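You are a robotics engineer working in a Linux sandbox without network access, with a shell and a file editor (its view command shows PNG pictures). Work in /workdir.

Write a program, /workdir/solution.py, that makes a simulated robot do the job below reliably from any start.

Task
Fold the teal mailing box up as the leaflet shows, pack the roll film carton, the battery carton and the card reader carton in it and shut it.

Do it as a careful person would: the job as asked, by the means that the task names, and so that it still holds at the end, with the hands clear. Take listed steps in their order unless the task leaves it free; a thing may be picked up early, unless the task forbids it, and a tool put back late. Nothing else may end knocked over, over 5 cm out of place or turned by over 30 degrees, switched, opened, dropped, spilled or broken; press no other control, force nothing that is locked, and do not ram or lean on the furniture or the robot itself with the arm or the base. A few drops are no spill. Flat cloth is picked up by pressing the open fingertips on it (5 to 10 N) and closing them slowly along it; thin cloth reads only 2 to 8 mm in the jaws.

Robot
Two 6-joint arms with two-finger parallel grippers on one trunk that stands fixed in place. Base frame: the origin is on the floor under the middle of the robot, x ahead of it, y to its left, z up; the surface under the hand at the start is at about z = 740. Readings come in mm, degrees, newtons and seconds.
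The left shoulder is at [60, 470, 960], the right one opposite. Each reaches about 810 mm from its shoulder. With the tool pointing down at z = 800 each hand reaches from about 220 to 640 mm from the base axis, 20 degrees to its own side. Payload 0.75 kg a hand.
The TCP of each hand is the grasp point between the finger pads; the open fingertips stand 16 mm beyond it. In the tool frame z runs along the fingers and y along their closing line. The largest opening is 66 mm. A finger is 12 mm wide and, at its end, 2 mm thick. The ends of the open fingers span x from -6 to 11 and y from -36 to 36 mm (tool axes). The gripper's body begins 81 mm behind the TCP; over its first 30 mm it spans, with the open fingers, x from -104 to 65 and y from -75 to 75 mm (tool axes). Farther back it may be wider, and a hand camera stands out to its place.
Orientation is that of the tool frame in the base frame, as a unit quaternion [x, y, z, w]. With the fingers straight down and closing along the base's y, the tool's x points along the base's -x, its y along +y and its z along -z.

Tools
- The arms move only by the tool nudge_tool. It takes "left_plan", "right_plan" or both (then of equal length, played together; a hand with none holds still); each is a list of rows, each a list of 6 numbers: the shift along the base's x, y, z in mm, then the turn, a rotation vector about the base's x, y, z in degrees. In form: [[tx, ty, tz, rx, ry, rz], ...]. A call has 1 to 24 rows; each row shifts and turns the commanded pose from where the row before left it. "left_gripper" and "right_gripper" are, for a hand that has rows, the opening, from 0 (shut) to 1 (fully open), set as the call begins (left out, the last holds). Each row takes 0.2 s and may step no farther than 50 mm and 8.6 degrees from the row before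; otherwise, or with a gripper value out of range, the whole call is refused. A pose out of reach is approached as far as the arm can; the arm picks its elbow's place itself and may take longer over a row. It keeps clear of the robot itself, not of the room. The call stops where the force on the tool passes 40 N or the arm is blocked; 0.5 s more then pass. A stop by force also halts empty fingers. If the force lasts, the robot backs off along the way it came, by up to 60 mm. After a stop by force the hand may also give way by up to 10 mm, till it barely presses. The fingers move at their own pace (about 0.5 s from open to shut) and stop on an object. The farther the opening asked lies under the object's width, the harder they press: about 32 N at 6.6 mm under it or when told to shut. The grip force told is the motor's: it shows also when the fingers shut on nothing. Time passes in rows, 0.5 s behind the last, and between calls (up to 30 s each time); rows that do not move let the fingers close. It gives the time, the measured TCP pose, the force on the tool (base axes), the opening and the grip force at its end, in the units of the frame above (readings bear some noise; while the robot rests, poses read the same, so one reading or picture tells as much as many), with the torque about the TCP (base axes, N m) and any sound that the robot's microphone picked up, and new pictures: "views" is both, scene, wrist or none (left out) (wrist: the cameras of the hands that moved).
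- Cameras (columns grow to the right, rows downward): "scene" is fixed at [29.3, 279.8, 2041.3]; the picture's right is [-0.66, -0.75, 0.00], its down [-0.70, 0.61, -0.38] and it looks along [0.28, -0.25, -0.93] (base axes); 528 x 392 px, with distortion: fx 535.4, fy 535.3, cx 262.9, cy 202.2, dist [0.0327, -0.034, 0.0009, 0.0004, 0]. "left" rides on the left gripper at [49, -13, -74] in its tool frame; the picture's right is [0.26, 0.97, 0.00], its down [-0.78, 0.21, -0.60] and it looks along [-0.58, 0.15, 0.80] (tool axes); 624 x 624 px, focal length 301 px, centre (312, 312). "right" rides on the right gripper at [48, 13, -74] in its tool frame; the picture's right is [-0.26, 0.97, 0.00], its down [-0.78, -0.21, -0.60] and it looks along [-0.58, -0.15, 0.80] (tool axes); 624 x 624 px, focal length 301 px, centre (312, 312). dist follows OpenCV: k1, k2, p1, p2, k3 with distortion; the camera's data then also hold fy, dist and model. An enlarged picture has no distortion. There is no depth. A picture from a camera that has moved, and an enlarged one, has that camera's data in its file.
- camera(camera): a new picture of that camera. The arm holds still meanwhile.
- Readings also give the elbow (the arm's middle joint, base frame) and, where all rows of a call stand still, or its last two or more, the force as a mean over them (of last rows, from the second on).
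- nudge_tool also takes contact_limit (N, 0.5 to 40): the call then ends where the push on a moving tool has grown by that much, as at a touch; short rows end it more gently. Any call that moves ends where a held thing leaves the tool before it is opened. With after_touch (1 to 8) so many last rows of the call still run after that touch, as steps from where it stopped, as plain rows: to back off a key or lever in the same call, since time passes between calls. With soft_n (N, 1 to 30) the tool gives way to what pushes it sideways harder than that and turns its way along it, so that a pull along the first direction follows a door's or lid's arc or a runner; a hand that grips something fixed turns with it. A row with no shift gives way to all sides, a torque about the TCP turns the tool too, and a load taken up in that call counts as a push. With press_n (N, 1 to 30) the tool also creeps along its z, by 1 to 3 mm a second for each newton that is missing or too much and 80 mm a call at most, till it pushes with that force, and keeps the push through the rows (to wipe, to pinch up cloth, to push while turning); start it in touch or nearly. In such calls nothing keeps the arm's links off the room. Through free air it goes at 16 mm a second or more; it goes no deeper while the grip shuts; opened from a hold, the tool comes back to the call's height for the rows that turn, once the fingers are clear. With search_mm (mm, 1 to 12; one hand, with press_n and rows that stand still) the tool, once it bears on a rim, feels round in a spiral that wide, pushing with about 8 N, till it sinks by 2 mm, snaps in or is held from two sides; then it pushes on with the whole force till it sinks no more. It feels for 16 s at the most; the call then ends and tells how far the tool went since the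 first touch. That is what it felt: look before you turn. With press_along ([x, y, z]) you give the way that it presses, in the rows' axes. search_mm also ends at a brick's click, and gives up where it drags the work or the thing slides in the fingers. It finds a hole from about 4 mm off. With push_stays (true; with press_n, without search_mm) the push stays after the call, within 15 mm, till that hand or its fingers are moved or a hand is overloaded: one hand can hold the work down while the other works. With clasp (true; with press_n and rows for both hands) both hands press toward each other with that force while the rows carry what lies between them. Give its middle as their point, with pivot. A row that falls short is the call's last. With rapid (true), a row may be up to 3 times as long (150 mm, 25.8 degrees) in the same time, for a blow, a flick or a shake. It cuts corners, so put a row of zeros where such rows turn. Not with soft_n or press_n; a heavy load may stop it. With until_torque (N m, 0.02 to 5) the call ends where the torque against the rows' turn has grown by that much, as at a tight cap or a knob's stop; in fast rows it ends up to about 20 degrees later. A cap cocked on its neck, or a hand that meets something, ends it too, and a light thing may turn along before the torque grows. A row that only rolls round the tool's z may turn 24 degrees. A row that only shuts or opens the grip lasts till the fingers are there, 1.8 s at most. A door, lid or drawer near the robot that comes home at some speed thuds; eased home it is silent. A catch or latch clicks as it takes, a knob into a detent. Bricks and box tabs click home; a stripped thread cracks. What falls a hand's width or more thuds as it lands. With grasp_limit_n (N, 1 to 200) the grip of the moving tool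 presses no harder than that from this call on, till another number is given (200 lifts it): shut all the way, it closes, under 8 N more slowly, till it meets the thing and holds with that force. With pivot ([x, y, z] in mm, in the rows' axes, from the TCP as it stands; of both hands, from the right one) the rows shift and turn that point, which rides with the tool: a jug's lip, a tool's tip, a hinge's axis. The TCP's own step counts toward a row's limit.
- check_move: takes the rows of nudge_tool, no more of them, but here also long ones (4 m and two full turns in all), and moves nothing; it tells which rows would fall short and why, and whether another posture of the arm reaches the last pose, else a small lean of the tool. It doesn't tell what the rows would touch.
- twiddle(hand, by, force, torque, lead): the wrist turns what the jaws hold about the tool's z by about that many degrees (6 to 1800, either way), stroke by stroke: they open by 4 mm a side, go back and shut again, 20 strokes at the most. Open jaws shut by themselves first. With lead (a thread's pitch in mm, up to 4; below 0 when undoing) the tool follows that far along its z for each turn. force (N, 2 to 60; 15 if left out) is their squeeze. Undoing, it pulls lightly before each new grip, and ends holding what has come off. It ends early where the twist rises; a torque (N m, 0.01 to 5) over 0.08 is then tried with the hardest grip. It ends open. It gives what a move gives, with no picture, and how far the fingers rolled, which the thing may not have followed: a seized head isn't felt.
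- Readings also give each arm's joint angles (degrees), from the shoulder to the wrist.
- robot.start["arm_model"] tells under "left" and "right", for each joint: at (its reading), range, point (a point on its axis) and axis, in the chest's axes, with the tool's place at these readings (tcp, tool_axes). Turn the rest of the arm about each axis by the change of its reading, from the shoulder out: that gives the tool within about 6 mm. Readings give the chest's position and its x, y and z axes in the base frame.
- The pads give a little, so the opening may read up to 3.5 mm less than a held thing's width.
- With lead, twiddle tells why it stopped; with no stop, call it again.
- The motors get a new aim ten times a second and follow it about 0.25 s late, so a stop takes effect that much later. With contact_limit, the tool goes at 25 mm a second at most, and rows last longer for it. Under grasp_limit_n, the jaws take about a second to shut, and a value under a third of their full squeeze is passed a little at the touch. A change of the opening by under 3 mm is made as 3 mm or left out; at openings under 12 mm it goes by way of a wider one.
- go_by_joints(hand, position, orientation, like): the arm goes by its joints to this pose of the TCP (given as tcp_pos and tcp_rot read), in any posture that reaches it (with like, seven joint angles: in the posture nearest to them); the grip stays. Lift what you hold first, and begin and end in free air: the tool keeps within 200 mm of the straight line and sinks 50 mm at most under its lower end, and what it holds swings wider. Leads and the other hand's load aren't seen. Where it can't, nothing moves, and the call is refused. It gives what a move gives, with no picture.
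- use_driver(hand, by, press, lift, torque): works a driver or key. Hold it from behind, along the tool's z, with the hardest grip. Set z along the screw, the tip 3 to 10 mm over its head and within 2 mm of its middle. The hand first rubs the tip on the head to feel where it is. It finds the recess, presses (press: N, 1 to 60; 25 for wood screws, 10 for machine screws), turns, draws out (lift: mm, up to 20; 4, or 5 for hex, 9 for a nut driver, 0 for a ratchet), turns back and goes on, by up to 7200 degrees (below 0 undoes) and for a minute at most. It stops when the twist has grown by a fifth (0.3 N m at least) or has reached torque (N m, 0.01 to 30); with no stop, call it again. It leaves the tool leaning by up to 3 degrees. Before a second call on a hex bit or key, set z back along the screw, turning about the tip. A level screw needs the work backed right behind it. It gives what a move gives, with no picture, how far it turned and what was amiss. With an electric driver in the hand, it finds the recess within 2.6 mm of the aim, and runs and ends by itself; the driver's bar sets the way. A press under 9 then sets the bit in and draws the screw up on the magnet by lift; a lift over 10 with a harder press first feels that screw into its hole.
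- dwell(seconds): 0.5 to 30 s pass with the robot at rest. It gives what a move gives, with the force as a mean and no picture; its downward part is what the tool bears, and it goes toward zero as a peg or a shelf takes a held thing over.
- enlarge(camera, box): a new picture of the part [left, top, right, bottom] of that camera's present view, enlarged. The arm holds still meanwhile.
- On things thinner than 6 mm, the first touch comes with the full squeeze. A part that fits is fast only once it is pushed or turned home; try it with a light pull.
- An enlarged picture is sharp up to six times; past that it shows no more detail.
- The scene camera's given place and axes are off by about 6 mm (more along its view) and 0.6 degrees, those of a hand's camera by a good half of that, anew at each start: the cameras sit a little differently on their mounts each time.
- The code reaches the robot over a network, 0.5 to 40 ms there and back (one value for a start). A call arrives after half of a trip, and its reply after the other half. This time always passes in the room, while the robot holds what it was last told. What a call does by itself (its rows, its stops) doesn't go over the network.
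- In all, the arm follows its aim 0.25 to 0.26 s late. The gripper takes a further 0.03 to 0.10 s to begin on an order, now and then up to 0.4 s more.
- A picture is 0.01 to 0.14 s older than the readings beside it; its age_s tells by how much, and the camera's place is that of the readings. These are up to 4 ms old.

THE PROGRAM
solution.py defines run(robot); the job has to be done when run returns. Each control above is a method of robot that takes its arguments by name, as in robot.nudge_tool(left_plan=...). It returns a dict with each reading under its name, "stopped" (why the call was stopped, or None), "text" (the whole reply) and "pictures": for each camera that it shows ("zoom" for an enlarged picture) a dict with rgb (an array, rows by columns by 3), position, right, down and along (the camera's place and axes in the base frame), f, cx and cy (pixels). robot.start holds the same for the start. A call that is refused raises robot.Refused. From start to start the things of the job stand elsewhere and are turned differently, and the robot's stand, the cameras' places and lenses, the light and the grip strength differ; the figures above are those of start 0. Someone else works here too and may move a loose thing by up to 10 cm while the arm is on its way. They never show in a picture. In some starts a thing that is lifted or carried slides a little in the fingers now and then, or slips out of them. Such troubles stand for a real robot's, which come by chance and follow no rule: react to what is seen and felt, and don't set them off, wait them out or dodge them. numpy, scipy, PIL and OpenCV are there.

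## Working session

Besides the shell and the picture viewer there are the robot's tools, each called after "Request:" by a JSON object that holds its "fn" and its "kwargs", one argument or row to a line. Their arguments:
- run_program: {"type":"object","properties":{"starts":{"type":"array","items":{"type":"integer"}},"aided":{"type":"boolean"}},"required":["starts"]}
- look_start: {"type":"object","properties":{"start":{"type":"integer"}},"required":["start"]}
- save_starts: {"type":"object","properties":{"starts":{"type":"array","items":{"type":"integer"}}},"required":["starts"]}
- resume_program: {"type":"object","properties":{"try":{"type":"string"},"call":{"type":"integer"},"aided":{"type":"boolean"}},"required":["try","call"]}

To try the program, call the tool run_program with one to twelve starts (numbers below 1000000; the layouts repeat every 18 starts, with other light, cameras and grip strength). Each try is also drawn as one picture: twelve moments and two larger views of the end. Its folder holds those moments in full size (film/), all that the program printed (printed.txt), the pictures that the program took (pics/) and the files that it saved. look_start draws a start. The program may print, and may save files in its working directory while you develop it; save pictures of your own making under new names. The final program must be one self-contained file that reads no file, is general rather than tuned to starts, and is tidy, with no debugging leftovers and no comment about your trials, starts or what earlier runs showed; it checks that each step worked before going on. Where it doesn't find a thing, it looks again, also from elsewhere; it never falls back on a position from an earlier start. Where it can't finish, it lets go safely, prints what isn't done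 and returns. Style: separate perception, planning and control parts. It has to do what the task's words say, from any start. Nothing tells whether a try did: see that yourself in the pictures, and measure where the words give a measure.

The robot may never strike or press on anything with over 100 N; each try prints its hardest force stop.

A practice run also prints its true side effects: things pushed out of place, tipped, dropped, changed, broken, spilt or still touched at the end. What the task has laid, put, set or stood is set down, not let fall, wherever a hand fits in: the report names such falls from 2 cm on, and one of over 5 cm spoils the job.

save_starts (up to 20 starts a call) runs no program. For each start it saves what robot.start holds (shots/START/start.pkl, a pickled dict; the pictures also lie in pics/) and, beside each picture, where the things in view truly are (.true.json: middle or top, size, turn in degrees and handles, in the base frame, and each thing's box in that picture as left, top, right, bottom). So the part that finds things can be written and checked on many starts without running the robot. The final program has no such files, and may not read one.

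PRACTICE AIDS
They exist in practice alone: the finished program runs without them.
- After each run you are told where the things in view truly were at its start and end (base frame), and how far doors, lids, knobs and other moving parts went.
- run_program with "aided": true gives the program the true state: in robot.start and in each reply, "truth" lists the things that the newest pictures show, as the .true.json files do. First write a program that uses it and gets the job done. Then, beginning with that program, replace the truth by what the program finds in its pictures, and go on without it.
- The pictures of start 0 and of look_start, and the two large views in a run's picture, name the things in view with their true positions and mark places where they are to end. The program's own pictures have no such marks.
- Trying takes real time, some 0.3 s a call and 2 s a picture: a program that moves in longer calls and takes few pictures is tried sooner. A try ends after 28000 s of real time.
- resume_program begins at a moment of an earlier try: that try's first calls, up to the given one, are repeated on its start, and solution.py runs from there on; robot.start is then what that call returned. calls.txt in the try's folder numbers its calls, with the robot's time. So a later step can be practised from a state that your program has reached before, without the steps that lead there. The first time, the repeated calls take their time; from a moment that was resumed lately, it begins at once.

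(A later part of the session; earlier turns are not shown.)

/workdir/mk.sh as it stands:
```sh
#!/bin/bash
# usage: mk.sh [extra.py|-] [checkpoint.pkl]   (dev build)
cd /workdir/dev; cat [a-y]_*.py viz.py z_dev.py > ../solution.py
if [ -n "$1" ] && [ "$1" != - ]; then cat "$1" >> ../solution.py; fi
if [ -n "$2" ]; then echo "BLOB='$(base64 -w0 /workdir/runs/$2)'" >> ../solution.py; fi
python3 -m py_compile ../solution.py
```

```bash
cd /workdir && cat dev/d_see.py dev/e_find.py
```

```text
class Picture:
    """One picture, free of distortion, with the colour measures that the search for edges needs."""

    def __init__(self, data):
        rgb = np.ascontiguousarray(data["rgb"])
        self.f, self.cx, self.cy = data["f"], data["cx"] - 0.5, data["cy"] - 0.5
        if data.get("dist") is not None:
            matrix = np.array([[self.f, 0, self.cx], [0, self.f, self.cy], [0, 0, 1]])
            rgb = cv2.undistort(rgb, matrix, np.array(data["dist"], float))
        axes = np.stack([data["right"], data["down"], data["along"]], 1)
        self.told_pose = pose(data["position"], Rotation.from_matrix(axes).as_matrix())
        self.rgb = rgb
        self.height, self.width = rgb.shape[:2]
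        smooth = cv2.GaussianBlur(rgb.astype(np.float32), (0, 0), 0.7)
        r, g, b = cv2.split(smooth)
        self.grey = (r + g + b) / 3
        self.chroma = (g + b) / 2 - r
        self.tealness = self.chroma / (self.grey + 12)
        self.teal = self.tealness > 0.25
        self.card = cv2.morphologyEx(self.teal.astype(np.uint8), cv2.MORPH_CLOSE, disc(4))
        self.card_grey = np.percentile(self.grey[self.teal], 70) if self.teal.any() else 100.0
        dark = (self.tealness < 0.2) & (self.grey < 0.95 * self.card_grey)
        bulk = cv2.morphologyEx(dark.astype(np.uint8), cv2.MORPH_OPEN, disc(6))
        self.hidden = cv2.dilate(bulk, disc(3)) > 0

    def project(self, camera, points):
        p = apply(inverse(camera), points)
        depth = np.maximum(p[..., 2], 1e-3)
        return np.stack([self.cx + self.f * p[..., 0] / depth, self.cy + self.f * p[..., 1] / depth], -1)

    def onto_level(self, camera, pixels, z):
        """Where the rays through these pixels meet the level z."""
        pixels = np.asarray(pixels, float)
        rays = np.stack([(pixels[..., 0] - self.cx) / self.f, (pixels[..., 1] - self.cy) / self.f,
                         np.ones(pixels.shape[:-1])], -1) @ camera[:3, :3].T
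        return camera[:3, 3] + rays * ((z - camera[2, 3]) / rays[..., 2:])

    def holds(self, pixels, border=3):
        return ((pixels[..., 0] > border) & (pixels[..., 0] < self.width - 1 - border)
                & (pixels[..., 1] > border) & (pixels[..., 1] < self.height - 1 - border))

    @staticmethod
    def sample(image, pixels):
        grid = np.atleast_2d(pixels[..., 0]).astype(np.float32), np.atleast_2d(pixels[..., 1]).astype(np.float32)
        values = cv2.remap(image.astype(np.float32), *grid, cv2.INTER_LINEAR, borderMode=cv2.BORDER_REPLICATE)
        return values.reshape(pixels.shape[:-1])


def disc(radius):
    return cv2.getStructuringElement(cv2.MORPH_ELLIPSE, (2 * radius + 1, 2 * radius + 1))


def first_card(poses, eye, points):
    """For the rays from the eye through the points: the fraction of the way at which each meets card first."""
    nearest = np.full(len(points), np.inf)
    for name, m in poses.items():
        back = inverse(m)
        e, p = apply(back, eye), apply(back, points)
        face = CARD if e[2] > CARD / 2 else 0.0
        s = (face - e[2]) / (p[:, 2] - e[2] + 1e-9)
        at = e[:2] + s[:, None] * (p[:, :2] - e[:2])
        outline = PANELS[name][3]
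        near = np.flatnonzero((s > 0) & (at > outline.min(0)).all(1) & (at < outline.max(0)).all(1))
        hit = inside(outline, at[near])
        for slot in SLOTS if name == "base" else []:
            hit &= ~inside(slot, at[near])
        nearest[near[hit]] = np.minimum(nearest[near[hit]], s[near[hit]])
    return nearest


def visible_edges(picture, camera, box, angles):
    """The points of the card's edges in view: panel, point on the flat blank, pixel, outward normal in the picture,
    whether the card's colour ends there, and whether that is the outline of all the card. A crease counts as
    an edge only on that outline."""
    poses = {name: box @ m for name, m in panel_poses(angles).items()}
    eye, parts = camera[:3, 3], []
    for name, (points, normals, cut) in EDGES.items():
        m = poses[name]
        e = apply(inverse(m), eye)
        p = np.c_[points, np.full(len(points), CARD if e[2] > CARD / 2 else 0.0)]
        n = np.c_[normals, np.zeros(len(points))]
        distance = np.linalg.norm(e - p, axis=1)
        rim = ((e - p) * n).sum(1) / distance * CARD * picture.f / distance
        keep = (abs(e[2] - CARD / 2) / distance > 0.13) & (name not in covered(angles))
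        parts.append([a[keep] for a in (np.full(len(p), name), p, apply(m, p), n @ m[:3, :3].T,
                                        np.cross(n, EZ) @ m[:3, :3].T, rim, cut)])
    names, local, world, outward, along, rim, cut = map(np.concatenate, zip(*parts))
    pixels = picture.project(camera, world)
    tangent = picture.project(camera, world + 0.1 * along) - pixels
    normal = np.c_[tangent[:, 1], -tangent[:, 0]] / (np.linalg.norm(tangent, axis=1)[:, None] + 1e-9)
    normal *= np.sign(((picture.project(camera, world + 0.1 * outward) - pixels) * normal).sum(1))[:, None]
    depth = np.maximum(apply(inverse(camera), world)[:, 2], 1.0)
    sideways = (normal @ camera[:3, :2].T) * (depth / picture.f)[:, None]
    alone, outline = (np.isinf(first_card(poses, eye, world + gap * sideways)) for gap in (2.5, 8))
    outline &= alone
    keep = picture.holds(pixels) & (depth > 20) & (cut | outline) & (first_card(poses, eye, world) > 1 - 1.5 / depth)
    if eye[2] > PLATE_Z:
        keep &= world[:, 0] + (eye[0] - world[:, 0]) * (PLATE_Z - world[:, 2]) / (eye[2] - world[:, 2]) > PLATE_X + 10
    return [a[keep] for a in (names, local, pixels, normal, alone | (rim > 1.5), outline)]


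def astray(picture, camera, box, angles):
    """The share of the card's outline along which the picture shows no card inside or more card outside."""
    _, _, pixels, normal, _, outline = visible_edges(picture, camera, box, angles)
    if outline.sum() < 20:
        return 1.0
    pixels, normal = pixels[outline], normal[outline]
    inner, outer = (np.max([picture.sample(picture.card, pixels + gap * normal) for gap in gaps], 0) > 0.5
                    for gaps in ((-4, -8), (8,)))
    shown = picture.sample(picture.hidden, pixels - 8 * normal) == 0
    wrong = shown & ~inner | outer
    return wrong.sum() / max((shown | wrong).sum(), 40) + (gaping(picture, camera, box) if is_shut(angles) else 0)


def gaping(picture, camera, box):
    """The share of the box's top at which the picture shows something bright in place of a shut lid."""
    top = np.array(list(product(range(-72, 73, 4), range(-52, 57, 4), [58.0])))
    pixels = picture.project(camera, apply(box, top))
    return np.mean(picture.sample(np.maximum(picture.card, picture.hidden), pixels) < 0.5)


def edge_candidates(picture, pixels, normal, ends, outline, reach, count=3):
    """Offsets along the normals (px) at which the card's face seems to end; NaN where there is none."""
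    steps = np.arange(-reach - 3, reach + 4)
    line = pixels[:, None] + steps[None, :, None] * normal[:, None]
    side = np.c_[normal[:, 1], -normal[:, 0]][:, None]
    chroma, grey, tealness = (sum(picture.sample(image, line + k * side) for k in (-1.5, 0, 1.5)) / 3
                              for image in (picture.chroma, picture.grey, picture.tealness))
    blocked = (picture.sample(picture.hidden, line) > 0) | ~picture.holds(line, 1)
    fall = (chroma[:, 1:-3] - chroma[:, 3:-1]) / (np.maximum(chroma[:, :-4], 0) + 10)
    step = np.abs(grey[:, 1:-3] - grey[:, 3:-1]) / (grey[:, 2:-2] + 10)
    valid = (tealness[:, :-4] > 0.25) & ~blocked[:, 2:-2] & ~blocked[:, 4:]
    valid &= ~outline[:, None] | (picture.sample(picture.card, line[:, 2:-2] + 6 * normal[:, None]) < 0.5)
    sharp = np.where(ends[:, None], chroma[:, 1:-3] - chroma[:, 3:-1], np.abs(grey[:, 1:-3] - grey[:, 3:-1]))
    score = np.where(ends[:, None], fall / 0.16, np.where(tealness[:, 4:] > 0.25, step / 0.07, 0))
    left, middle, right = sharp[:, :-2], sharp[:, 1:-1], sharp[:, 2:]
    peak = (middle >= left) & (middle > right) & valid[:, 1:-1] & (score[:, 1:-1] > 1)
    offset = steps[3:-3] + np.clip(0.5 * (left - right) / np.minimum(left - 2 * middle + right, -1e-6), -0.5, 0.5)
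    order = np.argsort(np.where(peak, np.abs(offset), np.inf), 1)[:, :count]
    return np.take_along_axis(np.where(peak, offset, np.nan), order, 1)


def ancestors(name):
    return [] if name == "base" else [name] + ancestors(PANELS[name][0])


class Fit:
    """Fits the card's model to a picture. The unknowns are a shift and turn of the camera (in its own axes),
    a shift and turn of the box (in its own axes), and the angles of the creases."""

    def __init__(self, picture, camera, box, angles, spread):
        self.picture, self.start = picture, (camera, box, dict(angles))
        self.prior = np.linalg.inv(spread + 1e-8 * np.eye(len(spread)))
        self.x = np.zeros(12 + len(CREASES))
        self.information = np.zeros_like(self.prior)

    def state(self):
        camera, box, angles = self.start
        x = self.x
        return (camera @ pose(x[:3], turn(x[3:6])), box @ pose(x[6:9], turn(x[9:12])),
                {name: angles.get(name, 0.0) + x[12 + i] for i, name in enumerate(CREASES)})

    def linearise(self, names, local, normal):
        camera, box, angles = self.state()
        poses = {name: box @ m for name, m in panel_poses(angles).items()}
        world = np.zeros_like(local)
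        for name in set(names):
            world[names == name] = apply(poses[name], local[names == name])
        p = apply(inverse(camera), world)
        pull = np.c_[normal, -(normal * p[:, :2]).sum(1) / p[:, 2]] * (self.picture.f / p[:, 2:])
        pull_world = pull @ camera[:3, :3].T
        jacobian = np.zeros((len(p), len(self.x)))
        jacobian[:, :3] = -pull
        jacobian[:, 3:6] = -np.radians(np.cross(p, pull))
        jacobian[:, 6:9] = pull_world @ box[:3, :3]
        jacobian[:, 9:12] = np.radians(np.cross(world - box[:3, 3], pull_world) @ box[:3, :3])
        for name in set(names):
            rows = names == name
            for crease in ancestors(name):
                _, point, axis, _ = PANELS[crease]
                arm = world[rows] - apply(poses[crease], point)
                jacobian[rows, 12 + CREASES.index(crease)] = np.radians(
                    np.cross(arm, pull_world[rows]) @ (poses[crease][:3, :3] @ axis))
        return self.picture.project(camera, world), jacobian

    def run(self, reaches=(16, 8, 4)):
        for reach in reaches:
            names, local, origin, normal, ends, outline = visible_edges(self.picture, *self.state())
            self.names, self.matched, self.shown = names, np.zeros(len(names), bool), np.zeros(len(names), bool)
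            if len(names) < 10:
                return self
            found = edge_candidates(self.picture, origin, normal, ends, outline, reach)
            for scale in reach * vec(0.6, 0.45, 0.3, 0.25):
                pixels, jacobian = self.linearise(names, local, normal)
                misses = np.nan_to_num(found - ((pixels - origin) * normal).sum(1)[:, None], nan=1e3)
                miss = misses[np.arange(len(misses)), np.abs(misses).argmin(1)]
                weight = np.where(ends, 1.0, 0.5) / (1 + (miss / scale) ** 2) ** 2 / (1.0 + scale) ** 2
                self.information = jacobian.T @ (weight[:, None] * jacobian)
                self.x += np.linalg.solve(self.information + self.prior,
                                          jacobian.T @ (weight * miss) - self.prior @ self.x)
            self.pixels, self.miss, self.ends = pixels, miss, ends
            self.shown = self.picture.sample(self.picture.hidden, pixels) == 0
            self.matched = (np.abs(miss) < 1.5) & self.shown
        return self

    def spread(self):
        return np.linalg.inv(self.information + self.prior)

    def share(self, *panels):
        """The share of the edges in plain view that were found where the model has them."""
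        rows = self.shown & (np.isin(self.names, panels) if panels else True)
        return (self.matched & rows).sum() / max(rows.sum(), 8)

    def score(self, *panels):
        """How many more points of the edges in plain view were found than missed."""
        rows = self.shown & (np.isin(self.names, panels) if panels else True)
        return 2 * (self.matched & rows).sum() - rows.sum()


def silhouette(picture, camera, box, angles, origin, scale, size):
    """The card as the camera sees it, drawn on a map of the table."""
    mask = np.zeros((size, size), np.uint8)
    eye = camera[:3, 3]
    for name, m in panel_poses(angles).items():
        outline = PANELS[name][3]
        p = apply(box @ m, np.c_[outline, np.full(len(outline), CARD / 2)])
        p = eye + (p - eye) * (box[2, 3] - eye[2]) / (p[:, 2:] - eye[2])
        cv2.fillPoly(mask, [np.round((p[:, 1::-1] - origin[::-1]) / scale * 16).astype(np.int32)], 1, shift=4)
    return mask


def table_map(picture, camera, image, z, low, high, scale):
    """An image resampled onto the level z; rows run along x and columns along y. Also tells what is in view."""
    x, y = np.meshgrid(np.arange(low[0], high[0], scale), np.arange(low[1], high[1], scale), indexing="ij")
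    points = np.stack([x, y, np.full(x.shape, z)], -1)
    pixels = picture.project(camera, points).astype(np.float32)
    values = cv2.remap(image.astype(np.float32), pixels[..., 0], pixels[..., 1], cv2.INTER_LINEAR)
    return values, picture.holds(pixels, 0)


def search_box(picture, camera, shapes, z, yaws, scale=4.0, half=340.0):
    """Of several sets of angles, the one with which the card's silhouette covers the teal in the picture best,
    and the card's pose on the table for it."""
    low, high = vec(170, -200) - half, vec(620, 400) + half
    evidence = np.where(picture.teal, 1.0, np.where(picture.hidden, 0.0, -1.0))
    evidence, in_view = table_map(picture, camera, evidence, z, low, high, scale)
    evidence *= in_view
    middle, best = vec(380, 100), (-np.inf,)
    for angles, yaw in product(shapes, yaws):
        shape = silhouette(picture, camera, flat_pose(*middle, yaw, z), angles, middle - half, scale,
                           int(2 * half / scale))
        template = 2.0 * shape - cv2.dilate(shape, disc(2))
        _, score, _, (column, row) = cv2.minMaxLoc(
            cv2.matchTemplate(evidence, template.astype(np.float32), cv2.TM_CCORR))
        if score > best[0]:
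            best = score, angles, flat_pose(*(low + half + scale * vec(row, column)), yaw, z)
    return best[1:]


def spread_of(camera=(0, 0), box=(0, 0), lift=(0, 0), **angles):
    """Covariance for a Fit from the deviations of the camera (mm, degrees), of the box along the table,
    of the box off the table, and of the creases."""
    sigma = np.r_[[camera[0]] * 3, [camera[1]] * 3, box[0], box[0], lift[0], lift[1], lift[1], box[1],
                  [angles.get(name, 0.0) for name in CREASES]]
    return np.diag(sigma ** 2)


COVER_GUESSES = [dict(back=back, lid=lid) for back in (0, 14, 28, 42, 56, 70, 86) for lid in (0, 16, 32, 48, 64, 80)]
GUESSES = [
    [dict(front=front, top=top, inner=inner) for front, top, inner in
     ((0, 0, 0), (0, 1, 24), (1, 3, 46), (20, 2, 0), (25, 3, 47), (40, 3, 50), (52, 3, 48), (55, 22, 64), (90, 86, 94))],
    *([{name: angle} for angle in (0, 25, 50, 72, 95)] for name in CREASES if name.startswith("side")),
    *([{name: angle} for angle in (0, 22, 45, 68, 92, 115)] for name in CREASES if name.startswith(("ear", "wing", "flap"))),
]


def best_fit(picture, camera, sureness, box, angles, creased, doubtful):
    """Fits the box near a pose and angles. Panels that are doubtful or don't show where they were expected are
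    tried at all their likely angles. Only the `creased` ones may be bent; `sureness` is that of the camera."""
    def fitted(box, angles, slack, loose, reaches):
        spread = spread_of(sureness, slack, (0.3, 0.2),
                           **{name: 15.0 if name in loose and name != "top" else 3.0 for name in creased})
        return Fit(picture, camera, box, angles, spread).run(reaches)

    fit = fitted(fitted(box, angles, (10, 4), (), (32, 16, 8)).state()[1], angles, (3, 1.5), doubtful, (16, 8, 4))
    for guesses in GUESSES:
        names = set(guesses[0])
        _, box, angles = fit.state()
        if names & set(doubtful) - set(covered(angles)) or names & set(creased) and fit.score(*names) < -12:
            least = fit.score() + 6
            for guess in guesses:
                rival = fitted(box, {**angles, **guess}, (2, 1), names, (16, 8, 4))
                drift = max(abs(rival.state()[2][name] - guess[name]) for name in names)
                if drift < 15 and rival.score() > least and rival.score(*names) > 8:
                    fit, least = rival, rival.score()
    return fit


def nominal_mount(hand):
    s = -1 if hand == "left" else 1
    axes = np.array([[-0.2562 * s, 0.9666, 0], [-0.776, -0.206 * s, -0.596], [-0.5763, -0.1526 * s, 0.8028]])
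    return pose((48.8, 12.85 * s, -73.05), Rotation.from_matrix(axes.T).as_matrix())


class ArmModel:
    """How an arm and its camera truly stand for given joint readings."""

    PRIOR = np.r_[0.7, 0.5, 0.5, 3, 3, 3, [3] * 3, [0.3] * 3, 3, 3, 1.5]

    def __init__(self, hand, errors=np.zeros(15)):
        self.errors = errors
        self.offset = errors[:6]
        self.mount = nominal_mount(hand) @ pose(errors[6:9], turn(errors[9:12]))
        self.kin = Kinematics(hand)
        self.kin.shoulder = self.kin.shoulder + errors[12:]

    def camera(self, readings):
        return self.kin.forward(readings + self.offset) @ self.mount


def calibrate(sightings, box):
    """Fits both arms' errors and the blank's pose to sightings (hand, joint readings, camera pose in the
    blank's frame, its covariance). Returns the arms' models and the blank's pose."""
    noise = np.diag(vec(0.3, 0.3, 0.3, 0.07, 0.07, 0.07) ** 2)
    weights = [np.linalg.cholesky(np.linalg.inv(0.1 * s[3] + noise)).T for s in sightings]
    prior = np.r_[ArmModel.PRIOR, ArmModel.PRIOR, 15, 15, 2, 3]

    def unpack(x):
        models = {hand: ArmModel(hand, x[15 * i:15 * i + 15]) for i, hand in enumerate(HANDS)}
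        return models, box @ pose(x[30:33], turn(EZ * x[33]))

    def misfits(x):
        models, blank = unpack(x)
        gaps = [inverse(blank @ seen) @ models[hand].camera(readings) for hand, readings, seen, _ in sightings]
        return np.array([w @ np.r_[gap[:3, 3], rotvec(gap)] for w, gap in zip(weights, gaps)])

    x = least_squares(lambda x: np.r_[misfits(x).ravel(), x / prior], np.zeros(len(prior)), x_scale=prior,
                      loss="soft_l1", f_scale=2.0, ftol=1e-4).x
    return unpack(x)
```

```bash
cd /workdir && ./mk.sh - && wc -l dev/*.py && (timeout 400 python3 dry.py 0 15 2>&1 | tail -30)
```

```text
    85 dev/a_geo.py
    70 dev/b_kin.py
   104 dev/c_model.py
   219 dev/d_see.py
   122 dev/e_find.py
   107 dev/f_carton.py
   226 dev/g_rig.py
   750 dev/h_plan.py
   145 dev/i_hands.py
   139 dev/j_eyes.py
   456 dev/k_job.py
     9 dev/off.py
    18 dev/viz.py
    84 dev/z_dev.py
  2534 total
The box is folded, packed and shut.
0 calls 363 sim s 814 real 77 |155.] |wall 16.0 |wall 10.1 |155.] |wall 14.7 |wall -2.4 1.0 |ear -8.4 9.4 |ear 6.1 |172.] |ear 9.6 |ear 13.5 |wall 10.7 |110.] |wall 12.2 |wall 6.3 |wall 7.7 |50.]) 9.6 14.0 |wing 14.7 |wing 11.0 |60.]) 9.6 16.0 |wing 15.2 |wing 9.2 |43.]) 10.2 16.0 |flap 16.0 |flap 12.3 |ear 3.5 |ear -1.1 |wall 10.4 |carto |carto |carto |lid 9.6 |home 15.5 15.5
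The box is folded, packed and shut.
15 calls 398 sim s 908 real 87 |222.7 |195.6 |161.2 |131.6 |155.] |wall 16.0 |wall 10.1 |155.] |wall 14.7 |wall -2.4 1.0 |ear -10.0 9.4 |ear 6.1 |172.] |ear 6.7 |ear 10.7 |wall 10.7 |110.] |wall 12.2 |wall 6.3 |wall 7.7 |50.]) 9.6 14.0 |wing 14.7 |wing 11.0 |60.]) 9.6 16.0 |wing 15.2 |wing 9.2 |43.]) 10.2 16.0 |flap 16.0 |flap 12.3 |ear 3.5 |ear -1.1 |wall 10.4 |carto |carto |carto |lid 9.6 |home 15.5 15.5
```

```bash
cd /workdir && cat mk.sh && cat dev/k_job.py
```

```text
#!/bin/bash
# usage: mk.sh [extra.py|-] [checkpoint.pkl]   (dev build)
cd /workdir/dev; cat [a-y]_*.py viz.py z_dev.py > ../solution.py
if [ -n "$1" ] && [ "$1" != - ]; then cat "$1" >> ../solution.py; fi
if [ -n "$2" ]; then echo "BLOB='$(base64 -w0 /workdir/runs/$2)'" >> ../solution.py; fi
python3 -m py_compile ../solution.py
WORDS = dict(sideL="left side wall", sideR="right side wall", earFL="left front ear", earFR="right front ear",
             earBL="left back ear", earBR="right back ear", wingL="left wing", wingR="right wing", flap="lid flap")


class Job:
    """The steps of the job, and their order. A step is tried once for each of the detours, with the box that far
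    (x, y, yaw) from its usual place."""

    DETOURS = ((0, 0, 0), (0, 0, 0), (6, -10, -4), (-5, 8, 4), (0, 0, 0), (0, -15, 0))

    def __init__(self, robot):
        self.rig, self.world = Rig(robot), World()
        self.hands = Hands(self.rig, self.world)
        self.eyes = Eyes(self.rig, self.hands, self.world)
        self.arms = self.rig.arms
        self.tries, self.passed, self.lifted, self.shunned, self.repeat = Counter(), set(), set(), [], 0

    def steps(self):
        """Each step: its name, by how much (degrees or mm) it isn't done, where the box has to lie for it
        (x, y, yaw), what does it, and the creases or the carton that this works on."""
        a = self.world.angles

        def fold(name, least, station, action, verb="folding"):
            return f"{verb} the {WORDS[name]}", least - a[name], station, action, (name,)

        def from_flat(name, least, station):
            flat = name not in self.lifted and a[name] < min(least - 10, 55)
            yield f"lifting the {WORDS[name]}", np.inf if flat else 0, station, self.lift_edge, (name,)
            yield fold(name, least, station, self.fold_up)

        if not is_locked(a):
            far, near, front = (395, 155, 7), (315, 172, 0), (320, 110, -10)
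            yield from from_flat("sideR", 50, (308, 155, 7))
            yield from from_flat("sideL", 50, far)
            for side, station in (("L", far), ("R", near)):
                yield fold("earF" + side, 64, station, self.fold_ear)
                yield fold("earB" + side, 60, station, self.fold_ear)
                yield fold("side" + side, 65, station, self.stand_side, "standing")
            end = on_inner_wall(*(a[name] for name in FRONT), WIDTHS["inner"])[0]
            yield "lifting the inner wall", 14 - end[2], near, self.lift_edge, FRONT[::-1]
            yield "creasing the inner wall", 40 - a["top"] - a["inner"], front, self.crease_inner, FRONT
            yield "raising the front wall", 18 - a["front"], front, self.raise_front, FRONT
            yield "locking the inner wall", np.inf, front, self.roll_front, FRONT
        station = 330, 43, 0
        if a["back"] < 12:
            yield from from_flat("wingR", 87, (335, 50, 10))
            yield from from_flat("wingL", 87, (345, 60, -20))
            yield from from_flat("flap", 45, station)
            yield fold("earBR", 87, station, self.fold_ear, "squaring")
            yield fold("earBL", 87, station, self.fold_ear, "squaring")
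        yield "raising the back wall", 18 - a["back"], station, self.raise_lid, ("back", "lid")
        for name in CARTONS:
            yield f"packing the {name} carton", 0 if name in self.world.packed else np.inf, station, self.pack, (name,)
        yield "shutting the lid", 0 if is_shut(a) else np.inf, station, self.shut, COVER
        yield "pressing the front wall home", 1, station, self.press_home, ()

    def open_steps(self):
        """The steps that aren't done. One that has been tried may fall a little short, and one that has been left
        behind is taken up again only if it has come far undone."""
        return [step for step in self.steps() if step[1] > (15 if step[0] in self.passed else 3 * min(self.tries[step[0]], 3))]

    def work(self):
        self.eyes.survey()
        while steps := self.open_steps():
            what, _, station, action, things = steps[0]
            self.passed.update(takewhile(lambda name: name != what, (step[0] for step in self.steps())))
            self.passed.discard(what)
            if self.tries[what] >= len(self.DETOURS):
                return
            if not is_tucked(self.world.angles):
                station = np.add(station, self.DETOURS[self.tries[what]])
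                self.bring(flat_pose(*station, self.world.box[2, 3]), self.tries[what] > 0)
            self.repeat = self.tries[what]
            self.tries[what] += 1
            self.attempt(what, action, *things)

    def attempt(self, what, action, *things):
        """Does one thing and looks what has come of it."""
        creases = [thing for thing in things if isinstance(thing, str) and thing in CREASES]
        went_through = self.guarded(what, action, *things)
        if not any(self.guarded("looking at the box", self.eyes.look, *creases) for _ in range(3)):
            raise Trouble("it isn't known how the box stands")
        return went_through

    def guarded(self, what, action, *things):
        """Whether an action goes through. If it doesn't, the hands are freed."""
        try:
            action(*things)
        except (Trouble, self.rig.robot.Refused) as trouble:
            print(f"While {what}: {trouble}")
            with suppress(Trouble):
                self.hands.let_go(*HANDS)
            return False
        return True

    def bring(self, station, exactly):
        """Slides the box to where a step needs it, in shorter goes if that fails."""
        world, share = self.world, 1.0
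        for _ in range(10):
            shift = inverse(world.box) @ station
            if max(np.linalg.norm(shift[:2, 3]) / 12, abs(yaw_of(shift)) / 6) < (0.6 if exactly else 1) or share < 0.2:
                return
            goal = blend(world.box, next_stage(world.box, station), share)
            slid = self.attempt("sliding the box", self.tow if is_locked(world.angles) else self.drag, goal)
            share = 1.0 if slid else share / 2

    def hold(self, hand, stroke, first=True):
        self.hands.reach(hand, stroke)
        if first:
            self.eyes.confirm()
        self.hands.perform(hand, stroke)
        self.hands.press_harder(hand)

    def drag(self, goal):
        """Slides the card over the table under the fingertips of both hands, if both can get at it."""
        world, hands, stages = self.world, self.hands, stages_between(self.world.box, goal)
        room = world.room()
        worth, *strokes = best_pair(*(rated(arm, drags(arm, stages, room), np.eye(4), room) for arm in self.arms.values()))
        if worth == -np.inf:
            return self.tow(goal)
        strokes = dict(zip(HANDS, strokes))
        for hand, stroke in strokes.items():
            hands.reach(hand, stroke.seen_from(inverse(world.box)))
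        self.eyes.confirm()
        for run in ("press", "slide"):
            self.rig.play({hand: self.arms[hand].line(stroke.marks(np.eye(4), run)) for hand, stroke in strokes.items()},
                          rest=1)
        world.box = goal
        hands.settle(*HANDS, within=3.0)
        hands.rise(*HANDS)

    def tow(self, goal):
        """Slides the box over the table by one of its walls."""
        world, hands, stages = self.world, self.hands, stages_between(self.world.box, goal)
        hand, stroke = hands.team(
            lambda arm: (stroke.seen_from(inverse(world.box)) for stroke in tows(arm, stages, world.angles)))
        hands.reach(hand, stroke)
        self.eyes.confirm()
        hands.perform(hand, stroke, "grip", grasp_limit_n=14)
        hands.perform(hand, stroke, "slide", rest=1)
        hands.perform(hand, stroke, "ease", grasp_limit_n=200)
        world.box = goal

    def held_down(self, strokes, spots):
        """Lets one hand press the card on the table at one of the spots and brings the other to the start of one
        of its strokes. Gives that hand and stroke."""
        hand, stroke, holding = self.hands.team(strokes, self.hands.holding(spots))
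        self.hold(other(hand), holding)
        self.hands.reach(hand, stroke)
        return hand, stroke

    def fold_over(self, hand, stroke, **resting):
        """Presses a crease, lets it spring back and lifts both hands off."""
        self.world.creased.update(resting)
        self.hands.perform(hand, stroke, "fold", rest=1)
        self.hands.perform(hand, stroke, "ease")
        self.world.expect(**resting)
        self.hands.rise(*HANDS)

    def lift_edge(self, name, *others):
        hands = self.hands
        hand, stroke = hands.team(lambda arm: levers(name))
        hands.reach(hand, stroke)
        self.eyes.confirm()
        self.world.creased.update((name, *others))
        hands.perform(hand, stroke, "shove", rest=1)
        self.world.box = pose(hands.lag(hand) * (1, 1, 0)) @ self.world.box
        hands.perform(hand, stroke, "press")
        hands.perform(hand, stroke, "pinch", grasp_limit_n=9)
        hands.perform(hand, stroke, "lift", grasp_limit_n=(15, 18, 12)[self.repeat % 3])
        slipped = self.arms[hand].opening < 10
        hands.perform(hand, stroke, "ease")
        hands.perform(hand, stroke, "back", grasp_limit_n=200)
        if slipped:
            raise Trouble("the edge has slipped out of the fingers")
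        self.lifted.add(name)
        self.world.expect(**{name: 18.0})
        hands.rise(hand)

    def fold_up(self, name):
        if name[:4] == "side":
            deepest, rests, spots = 150, 68, [(0, -45), (30 if name == "sideL" else -30, 45), (0, 45)]
        else:
            deepest, rests, spots = *((108, 52) if name == "flap" else (172, 92)), [(0, 40), (0, 20), (0, 0)]
        hand, stroke = self.held_down(lambda arm: folds(self.world.angles, name, deepest), spots)
        if self.repeat:
            self.lifted.discard(name)
        self.fold_over(hand, stroke, **{name: rests})

    def fold_ear(self, name):
        world, end = self.world, -1 if name[3] == "F" else 1
        spots = [(0, -end * 45), (0, -end * 100), (0, end * 100), (0, end * 150)]
        if is_locked(world.angles):
            spots = list(product((0, -35, 35), (0, -20)))
        hand, stroke = self.held_down(lambda arm: ear_pushes(arm, world.box, world.angles, name), spots)
        self.fold_over(hand, stroke, **{name: 92.0 if is_locked(world.angles) else 72.0})

    def stand_side(self, name):
        world = self.world
        hand, stroke = self.held_down(lambda arm: side_pushes(arm, world.box, world.angles, name),
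                                      [(0, 100), (0, -100), (0, 160), (0, -150)])
        self.fold_over(hand, stroke, **{name: 68.0})

    def crease_inner(self, *_):
        hand, stroke = self.held_down(lambda arm: inner_creasings(self.world.angles), [(0, 20), (0, 35), (0, 100)])
        self.hands.perform(hand, stroke, "press")
        self.fold_over(hand, stroke, front=3.0, top=10.0, inner=42.0)

    def raise_front(self, *_):
        hand, stroke = self.held_down(lambda arm: front_lifts(self.world.angles), [(0, -10), (0, 5), (0, 20), (0, 35)])
        self.hands.perform(hand, stroke)
        self.world.expect(front=27.0)
        self.hands.rise(*HANDS, by=30)

    def roll_front(self, *_):
        """One hand stands the front wall up and tips the inner wall over. The other presses the side walls upright,
        so that their ears get under it. Then the wall is rolled down and pinched. The lower the finger sinks in the
        tipping, the farther the front wall leans in, and the farther the finger has to step back."""
        world, hands, spots = self.world, self.hands, [(0, 30), (-15, 40), (0, 50)]
        hand, stroke, holding, *presses = hands.team(
            lambda arm: rolls(world.angles, 46), hands.holding(spots),
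            *(lambda arm, name=name: ear_presses(world.angles, name) for name in ("earBL", "earBR")))
        helper = other(hand)
        self.hold(helper, holding)
        hands.reach(hand, stroke)
        hands.perform(hand, stroke, "tip", rest=1)
        if hands.lag(hand)[2] < -2:
            raise Trouble("the finger has slid over the inner wall")
        eased = stroke.seen_from(pose(-np.clip(22 - 2 * hands.lag(hand)[2], 0, 10) * EY))
        hands.move(hand, eased.marks(world.box, "tip")[-1], rest=1)
        world.expect(front=85.0, top=8.0, inner=75.0, earFL=105.0, earFR=105.0)
        try:
            self.trap_ears(hand, eased, presses)
            holdings = holds(self.arms[helper], world.box, spots + [(0, 100)])
            self.hold(helper, hands.beside(helper, holdings, stroke, "roll", "pinch"), first=False)
            self.roll_down(hand, stroke)
            hands.rise(helper, by=30)
            self.seat_tabs(hand)
        except Trouble:
            self.unroll(hand, stroke)
            raise
        hands.rise(helper, by=30)
        hands.perform(hand, stroke, "ease")
        world.expect(**LOCKED)
        hands.rise(*HANDS)

    def trap_ears(self, hand, stroke, presses):
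        """The other hand stands each side wall upright by its back ear, which takes its front ear under the inner
        wall."""
        hands, helper = self.hands, other(hand)
        hands.rise(helper, by=30)
        for press, side, run in zip(presses, "LR", ("square", "level")):
            hands.reach(helper, press)
            hands.perform(helper, press, "grip", "press")
            hands.perform(hand, stroke, run, rest=1)
            hands.freeze(hand, -5 * EZ)
            hands.perform(helper, press, "ease")
            self.world.expect(**{"side" + side: 80.0, "earF" + side: 90.0})
            hands.rise(helper, by=30)

    def roll_down(self, hand, stroke):
        for mark, most in zip(stroke.marks(self.world.box, "roll"), (10, 17, 26, 30)):
            self.hands.move(hand, mark, openings={hand: mark.opening}, rest=1)
            if self.hands.lag(hand)[2] > most:
                raise Trouble("an ear is in the inner wall's way")
        self.hands.perform(hand, stroke, "pinch")
        self.world.expect(front=90.0, top=50.0, inner=115.0, sideL=88.0, sideR=88.0)

    def unroll(self, hand, stroke):
        """Lets the inner wall spring open again. The other hand stays if it holds the card down."""
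        hands, helper = self.hands, other(hand)
        if hands.height(helper) > 12:
            hands.let_go(helper)
        else:
            hands.lean_on(helper, -19 * EZ)
            hands.press_harder(helper)
        hands.perform(hand, stroke, *["undo"] * (hands.height(hand) < 45), "back", grasp_limit_n=200)
        self.world.expect(front=53.0, top=6.0, inner=54.0, sideL=71.0, sideR=71.0, earFL=76.0, earFR=76.0)

    def seat_tabs(self, hand):
        """With the double wall lightly pinched by one hand, both press it down till its tabs are in their slots."""
        hands, helper = self.hands, other(hand)
        press = hands.beside(helper, strip_presses())
        hands.lean_on(hand, -4 * EZ, rest=4, openings={hand: 0}, grasp_limit_n=14)
        self.hold(helper, press, first=False)
        hands.press_harder(helper, reading=34)
        for force, squeeze in ((8, 10), (16, 10), (25, 10), (15, 7)):
            hands.lean_on(hand, -force * EZ, rest=3, openings={hand: 0}, grasp_limit_n=squeeze)
        hands.lean_on(hand, NO_PUSH, openings={hand: 20}, grasp_limit_n=200)

    def raise_lid(self, *creases):
        hand, stroke = self.held_down(lambda arm: lid_lifts(self.world.angles), [(0, 20), (0, 0)])
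        self.world.creased.update(creases)
        self.hands.perform(hand, stroke)
        self.world.expect(back=26.0)
        self.hands.rise(*HANDS, by=30)

    def plan_carry(self, carton):
        """The hand, its opening, its grip and the carton's place in the box, all in the base frame."""
        world, room = self.world, self.world.room()
        places = list(islice(packing_places(carton, world.packed.values()), 6))
        for spare, place, hand in product((24, 10), places, HANDS[::-1]):
            opening = min(carton.size[1] + spare, 66)
            worth, *carry = best_carry(self.arms[hand], carton, opening, world.box @ place, room)
            if worth > -np.inf:
                return hand, opening, *carry
        raise Trouble("no hand can take the carton to the box")

    def hover_over(self, carton):
        """Brings a hand close over a carton. Gives the carton as seen from there and how it is to be carried."""
        for _ in range(4):
            hand, opening, grip, goal = self.plan_carry(carton)
            self.hands.travel(hand, pose(HOVER * EZ) @ carton.place @ grip, opening)
            for height in (HOVER, 42):
                self.hands.move(hand, Mark(pose(height * EZ) @ carton.place @ grip, speed=60), rest=1)
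                seen = self.eyes.find_below(hand, carton)
                if seen is None:
                    self.shunned = self.shunned[-1:] + [carton.place[:2, 3]]
                    raise Trouble("the carton isn't where it was seen")
                shift = inverse(carton.place) @ seen.place
                carton = seen.seen_from(turn_about(seen.place[:3, 3], EZ * 180 * round(yaw_of(shift) / 180)))
                if np.linalg.norm(shift[:2, 3]) > height / 7 or abs(wrap(yaw_of(shift), 180)) > 10:
                    break
            else:
                return carton, hand, grip, goal
        raise Trouble("the carton doesn't stay in one place")

    def pick(self, hand, carton, grip):
        """Feels for what the carton lies on, grips the carton and lifts it. Gives the tool's pose in its frame."""
        hands, arm, table = self.hands, self.arms[hand], self.world.box[2, 3]

        def lowest():
            return apply(arm.tool, finger_points(round(arm.opening)))[:, 2].min()

        def lower(level, speed):
            tool = carton.place @ grip
            tool[2, 3] += level - apply(tool, finger_points(round(arm.opening)))[:, 2].min()
            hands.move(hand, Mark(tool, speed=speed), rest=1)

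        hands.move(hand, Mark(pose(38 * EZ) @ carton.place @ grip))
        support = np.inf
        for level, speed in ((6, 80), (1, 40), (-4, 40), (-9, 40), (-13, 40)):
            lower(table + BOARD + level, speed)
            support, before = lowest(), support
            if support > min(before - 2, table + BOARD + 17):
                break
        if support > table + BOARD + 12:
            raise Trouble("a finger has landed on something")
        lower(support + 3, 60)
        self.rig.play({}, {hand: 0}, rest=4, grasp_limit_n=18)
        if abs(arm.opening - carton.size[1]) > 6:
            raise Trouble("the carton isn't in the fingers")
        held = inverse(pose((support - carton.place[2, 3]) * EZ) @ carton.place) @ arm.tool
        held[1, 3] = grip[1, 3]
        hands.move(hand, Mark(pose(25 * EZ) @ arm.aimed_tool, speed=80), carrying=True)
        return held

    def put(self, hand, carton, held, place):
        """Carries the carton to a place, sets it down there and lets go."""
        hands, arm = self.hands, self.arms[hand]
        above = pose(HOVER * EZ) @ place @ held
        self.rig.play({hand: route(arm, above, round(arm.opening), self.world.room(), None, lowest=95)}, carrying=True)
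        held = self.eyes.find_in_hand(hand, carton, held)
        if arm.opening < carton.size[1] - 8:
            raise Trouble("the carton has slipped out")
        hands.move(hand, Mark(pose(15 * EZ) @ place @ held, speed=100), Mark(pose(5 * EZ) @ place @ held, speed=40),
                   rest=1, carrying=True)
        hands.settle(hand, within=1.5, carrying=True)
        hands.move(hand, Mark(place @ held, arm.push - 2 * EZ, 30), rest=1, carrying=True)
        self.rig.play({}, {hand: carton.size[1] + 9}, rest=2, grasp_limit_n=200)
        hands.move(hand, Mark(pose(25 * EZ) @ place @ held, speed=80), Mark(above, speed=100))

    def carry(self, carton):
        """Takes a carton to its place in the box, or else back to where it was. Gives it as it is then seen."""
        carton, hand, grip, goal = self.hover_over(carton)
        held = self.pick(hand, carton, grip)
        try:
            self.put(hand, carton, held, goal)
        except Trouble:
            if self.arms[hand].opening > carton.size[1] - 8 and self.arms[hand].pinching:
                self.put(hand, carton, held, carton.place)
            raise
        return self.eyes.find_below(hand, Carton(carton.name, goal, carton.size, 1.0), 0.3)

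    def pack(self, name):
        """A carton that already lies well in the box is left there only if it couldn't be set down anew."""
        world = self.world
        carton = self.eyes.find(name, self.repeat > 0, self.shunned)
        if not (self.repeat > 1 and carton.clearness > CLEAR and is_packed(carton.seen_from(inverse(world.box)))):
            carton = self.carry(carton)
        if carton is None or not is_packed(carton.seen_from(inverse(world.box))):
            raise Trouble("the carton doesn't lie where it was to go")
        world.packed[name] = carton.seen_from(inverse(world.box))
        self.shunned = []

    def shut(self, *creases):
        world, hands = self.world, self.hands
        world.creased.update(creases)
        if is_tucked(world.angles):
            hand, stroke = hands.team(lambda arm: lid_presses(world.angles))
            hands.reach(hand, stroke)
            self.eyes.confirm()
            hands.perform(hand, stroke, "press", rest=1)
            hands.sink(hand)
            hands.perform(hand, stroke, "ease")
        else:
            self.tuck()
        world.expect(**SHUT)
        hands.rise(*HANDS, by=40)
        hands.withdraw()
        self.rig.call("dwell", seconds=5)

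    def tuck(self):
        """One hand tips the lid over. The other takes it from there, tucks the flap in and lays the lid level."""
        world, hands = self.world, self.hands
        helper, push, stroke = hands.team(lambda arm: lid_pushes(world.angles), lambda arm: flap_pushes(world.angles))
        hand = other(helper)
        hands.reach(hand, stroke)
        self.eyes.confirm()
        hands.perform(hand, stroke, "press")
        hands.reach(helper, push)
        hands.perform(helper, push, "lift", "fold")
        hands.perform(hand, stroke, "take", rest=1)
        hands.perform(helper, push, "prop", "brace")
        for run in ("fold", "tuck", "shut"):
            hands.perform(hand, stroke, run, rest=1)
        caught = hands.height(hand) > 73
        if not caught:
            hands.sink(hand)
        hands.perform(hand, stroke, "ease")
        hands.perform(helper, push, "ease")
        if caught:
            world.expect(back=47.0, lid=39.0, flap=60.0)
            raise Trouble("the flap has caught on the front wall")

    def press_home(self):
        """Presses once more on the double front wall, which rises a little in its slots as time goes by."""
        hands = self.hands
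        hand, stroke = hands.team(lambda arm: strip_presses((-20, 20), -66))
        self.hold(hand, stroke)
        hands.press_harder(hand, reading=34)
        hands.lean_on(hand, self.arms[hand].push @ self.world.box[:3, :3], rest=6)
        hands.rise(hand)


def run(robot):
    job = Job(robot)
    try:
        job.work()
    except (Trouble, robot.Refused) as trouble:
        print("Stopped:", trouble)
        with suppress(Trouble, robot.Refused):
            job.hands.let_go(*HANDS)
            job.hands.withdraw()
    left = [step[0] for step in job.open_steps()]
    print("Not done: " + ", ".join(left) if left else "The box is folded, packed and shut.")
```

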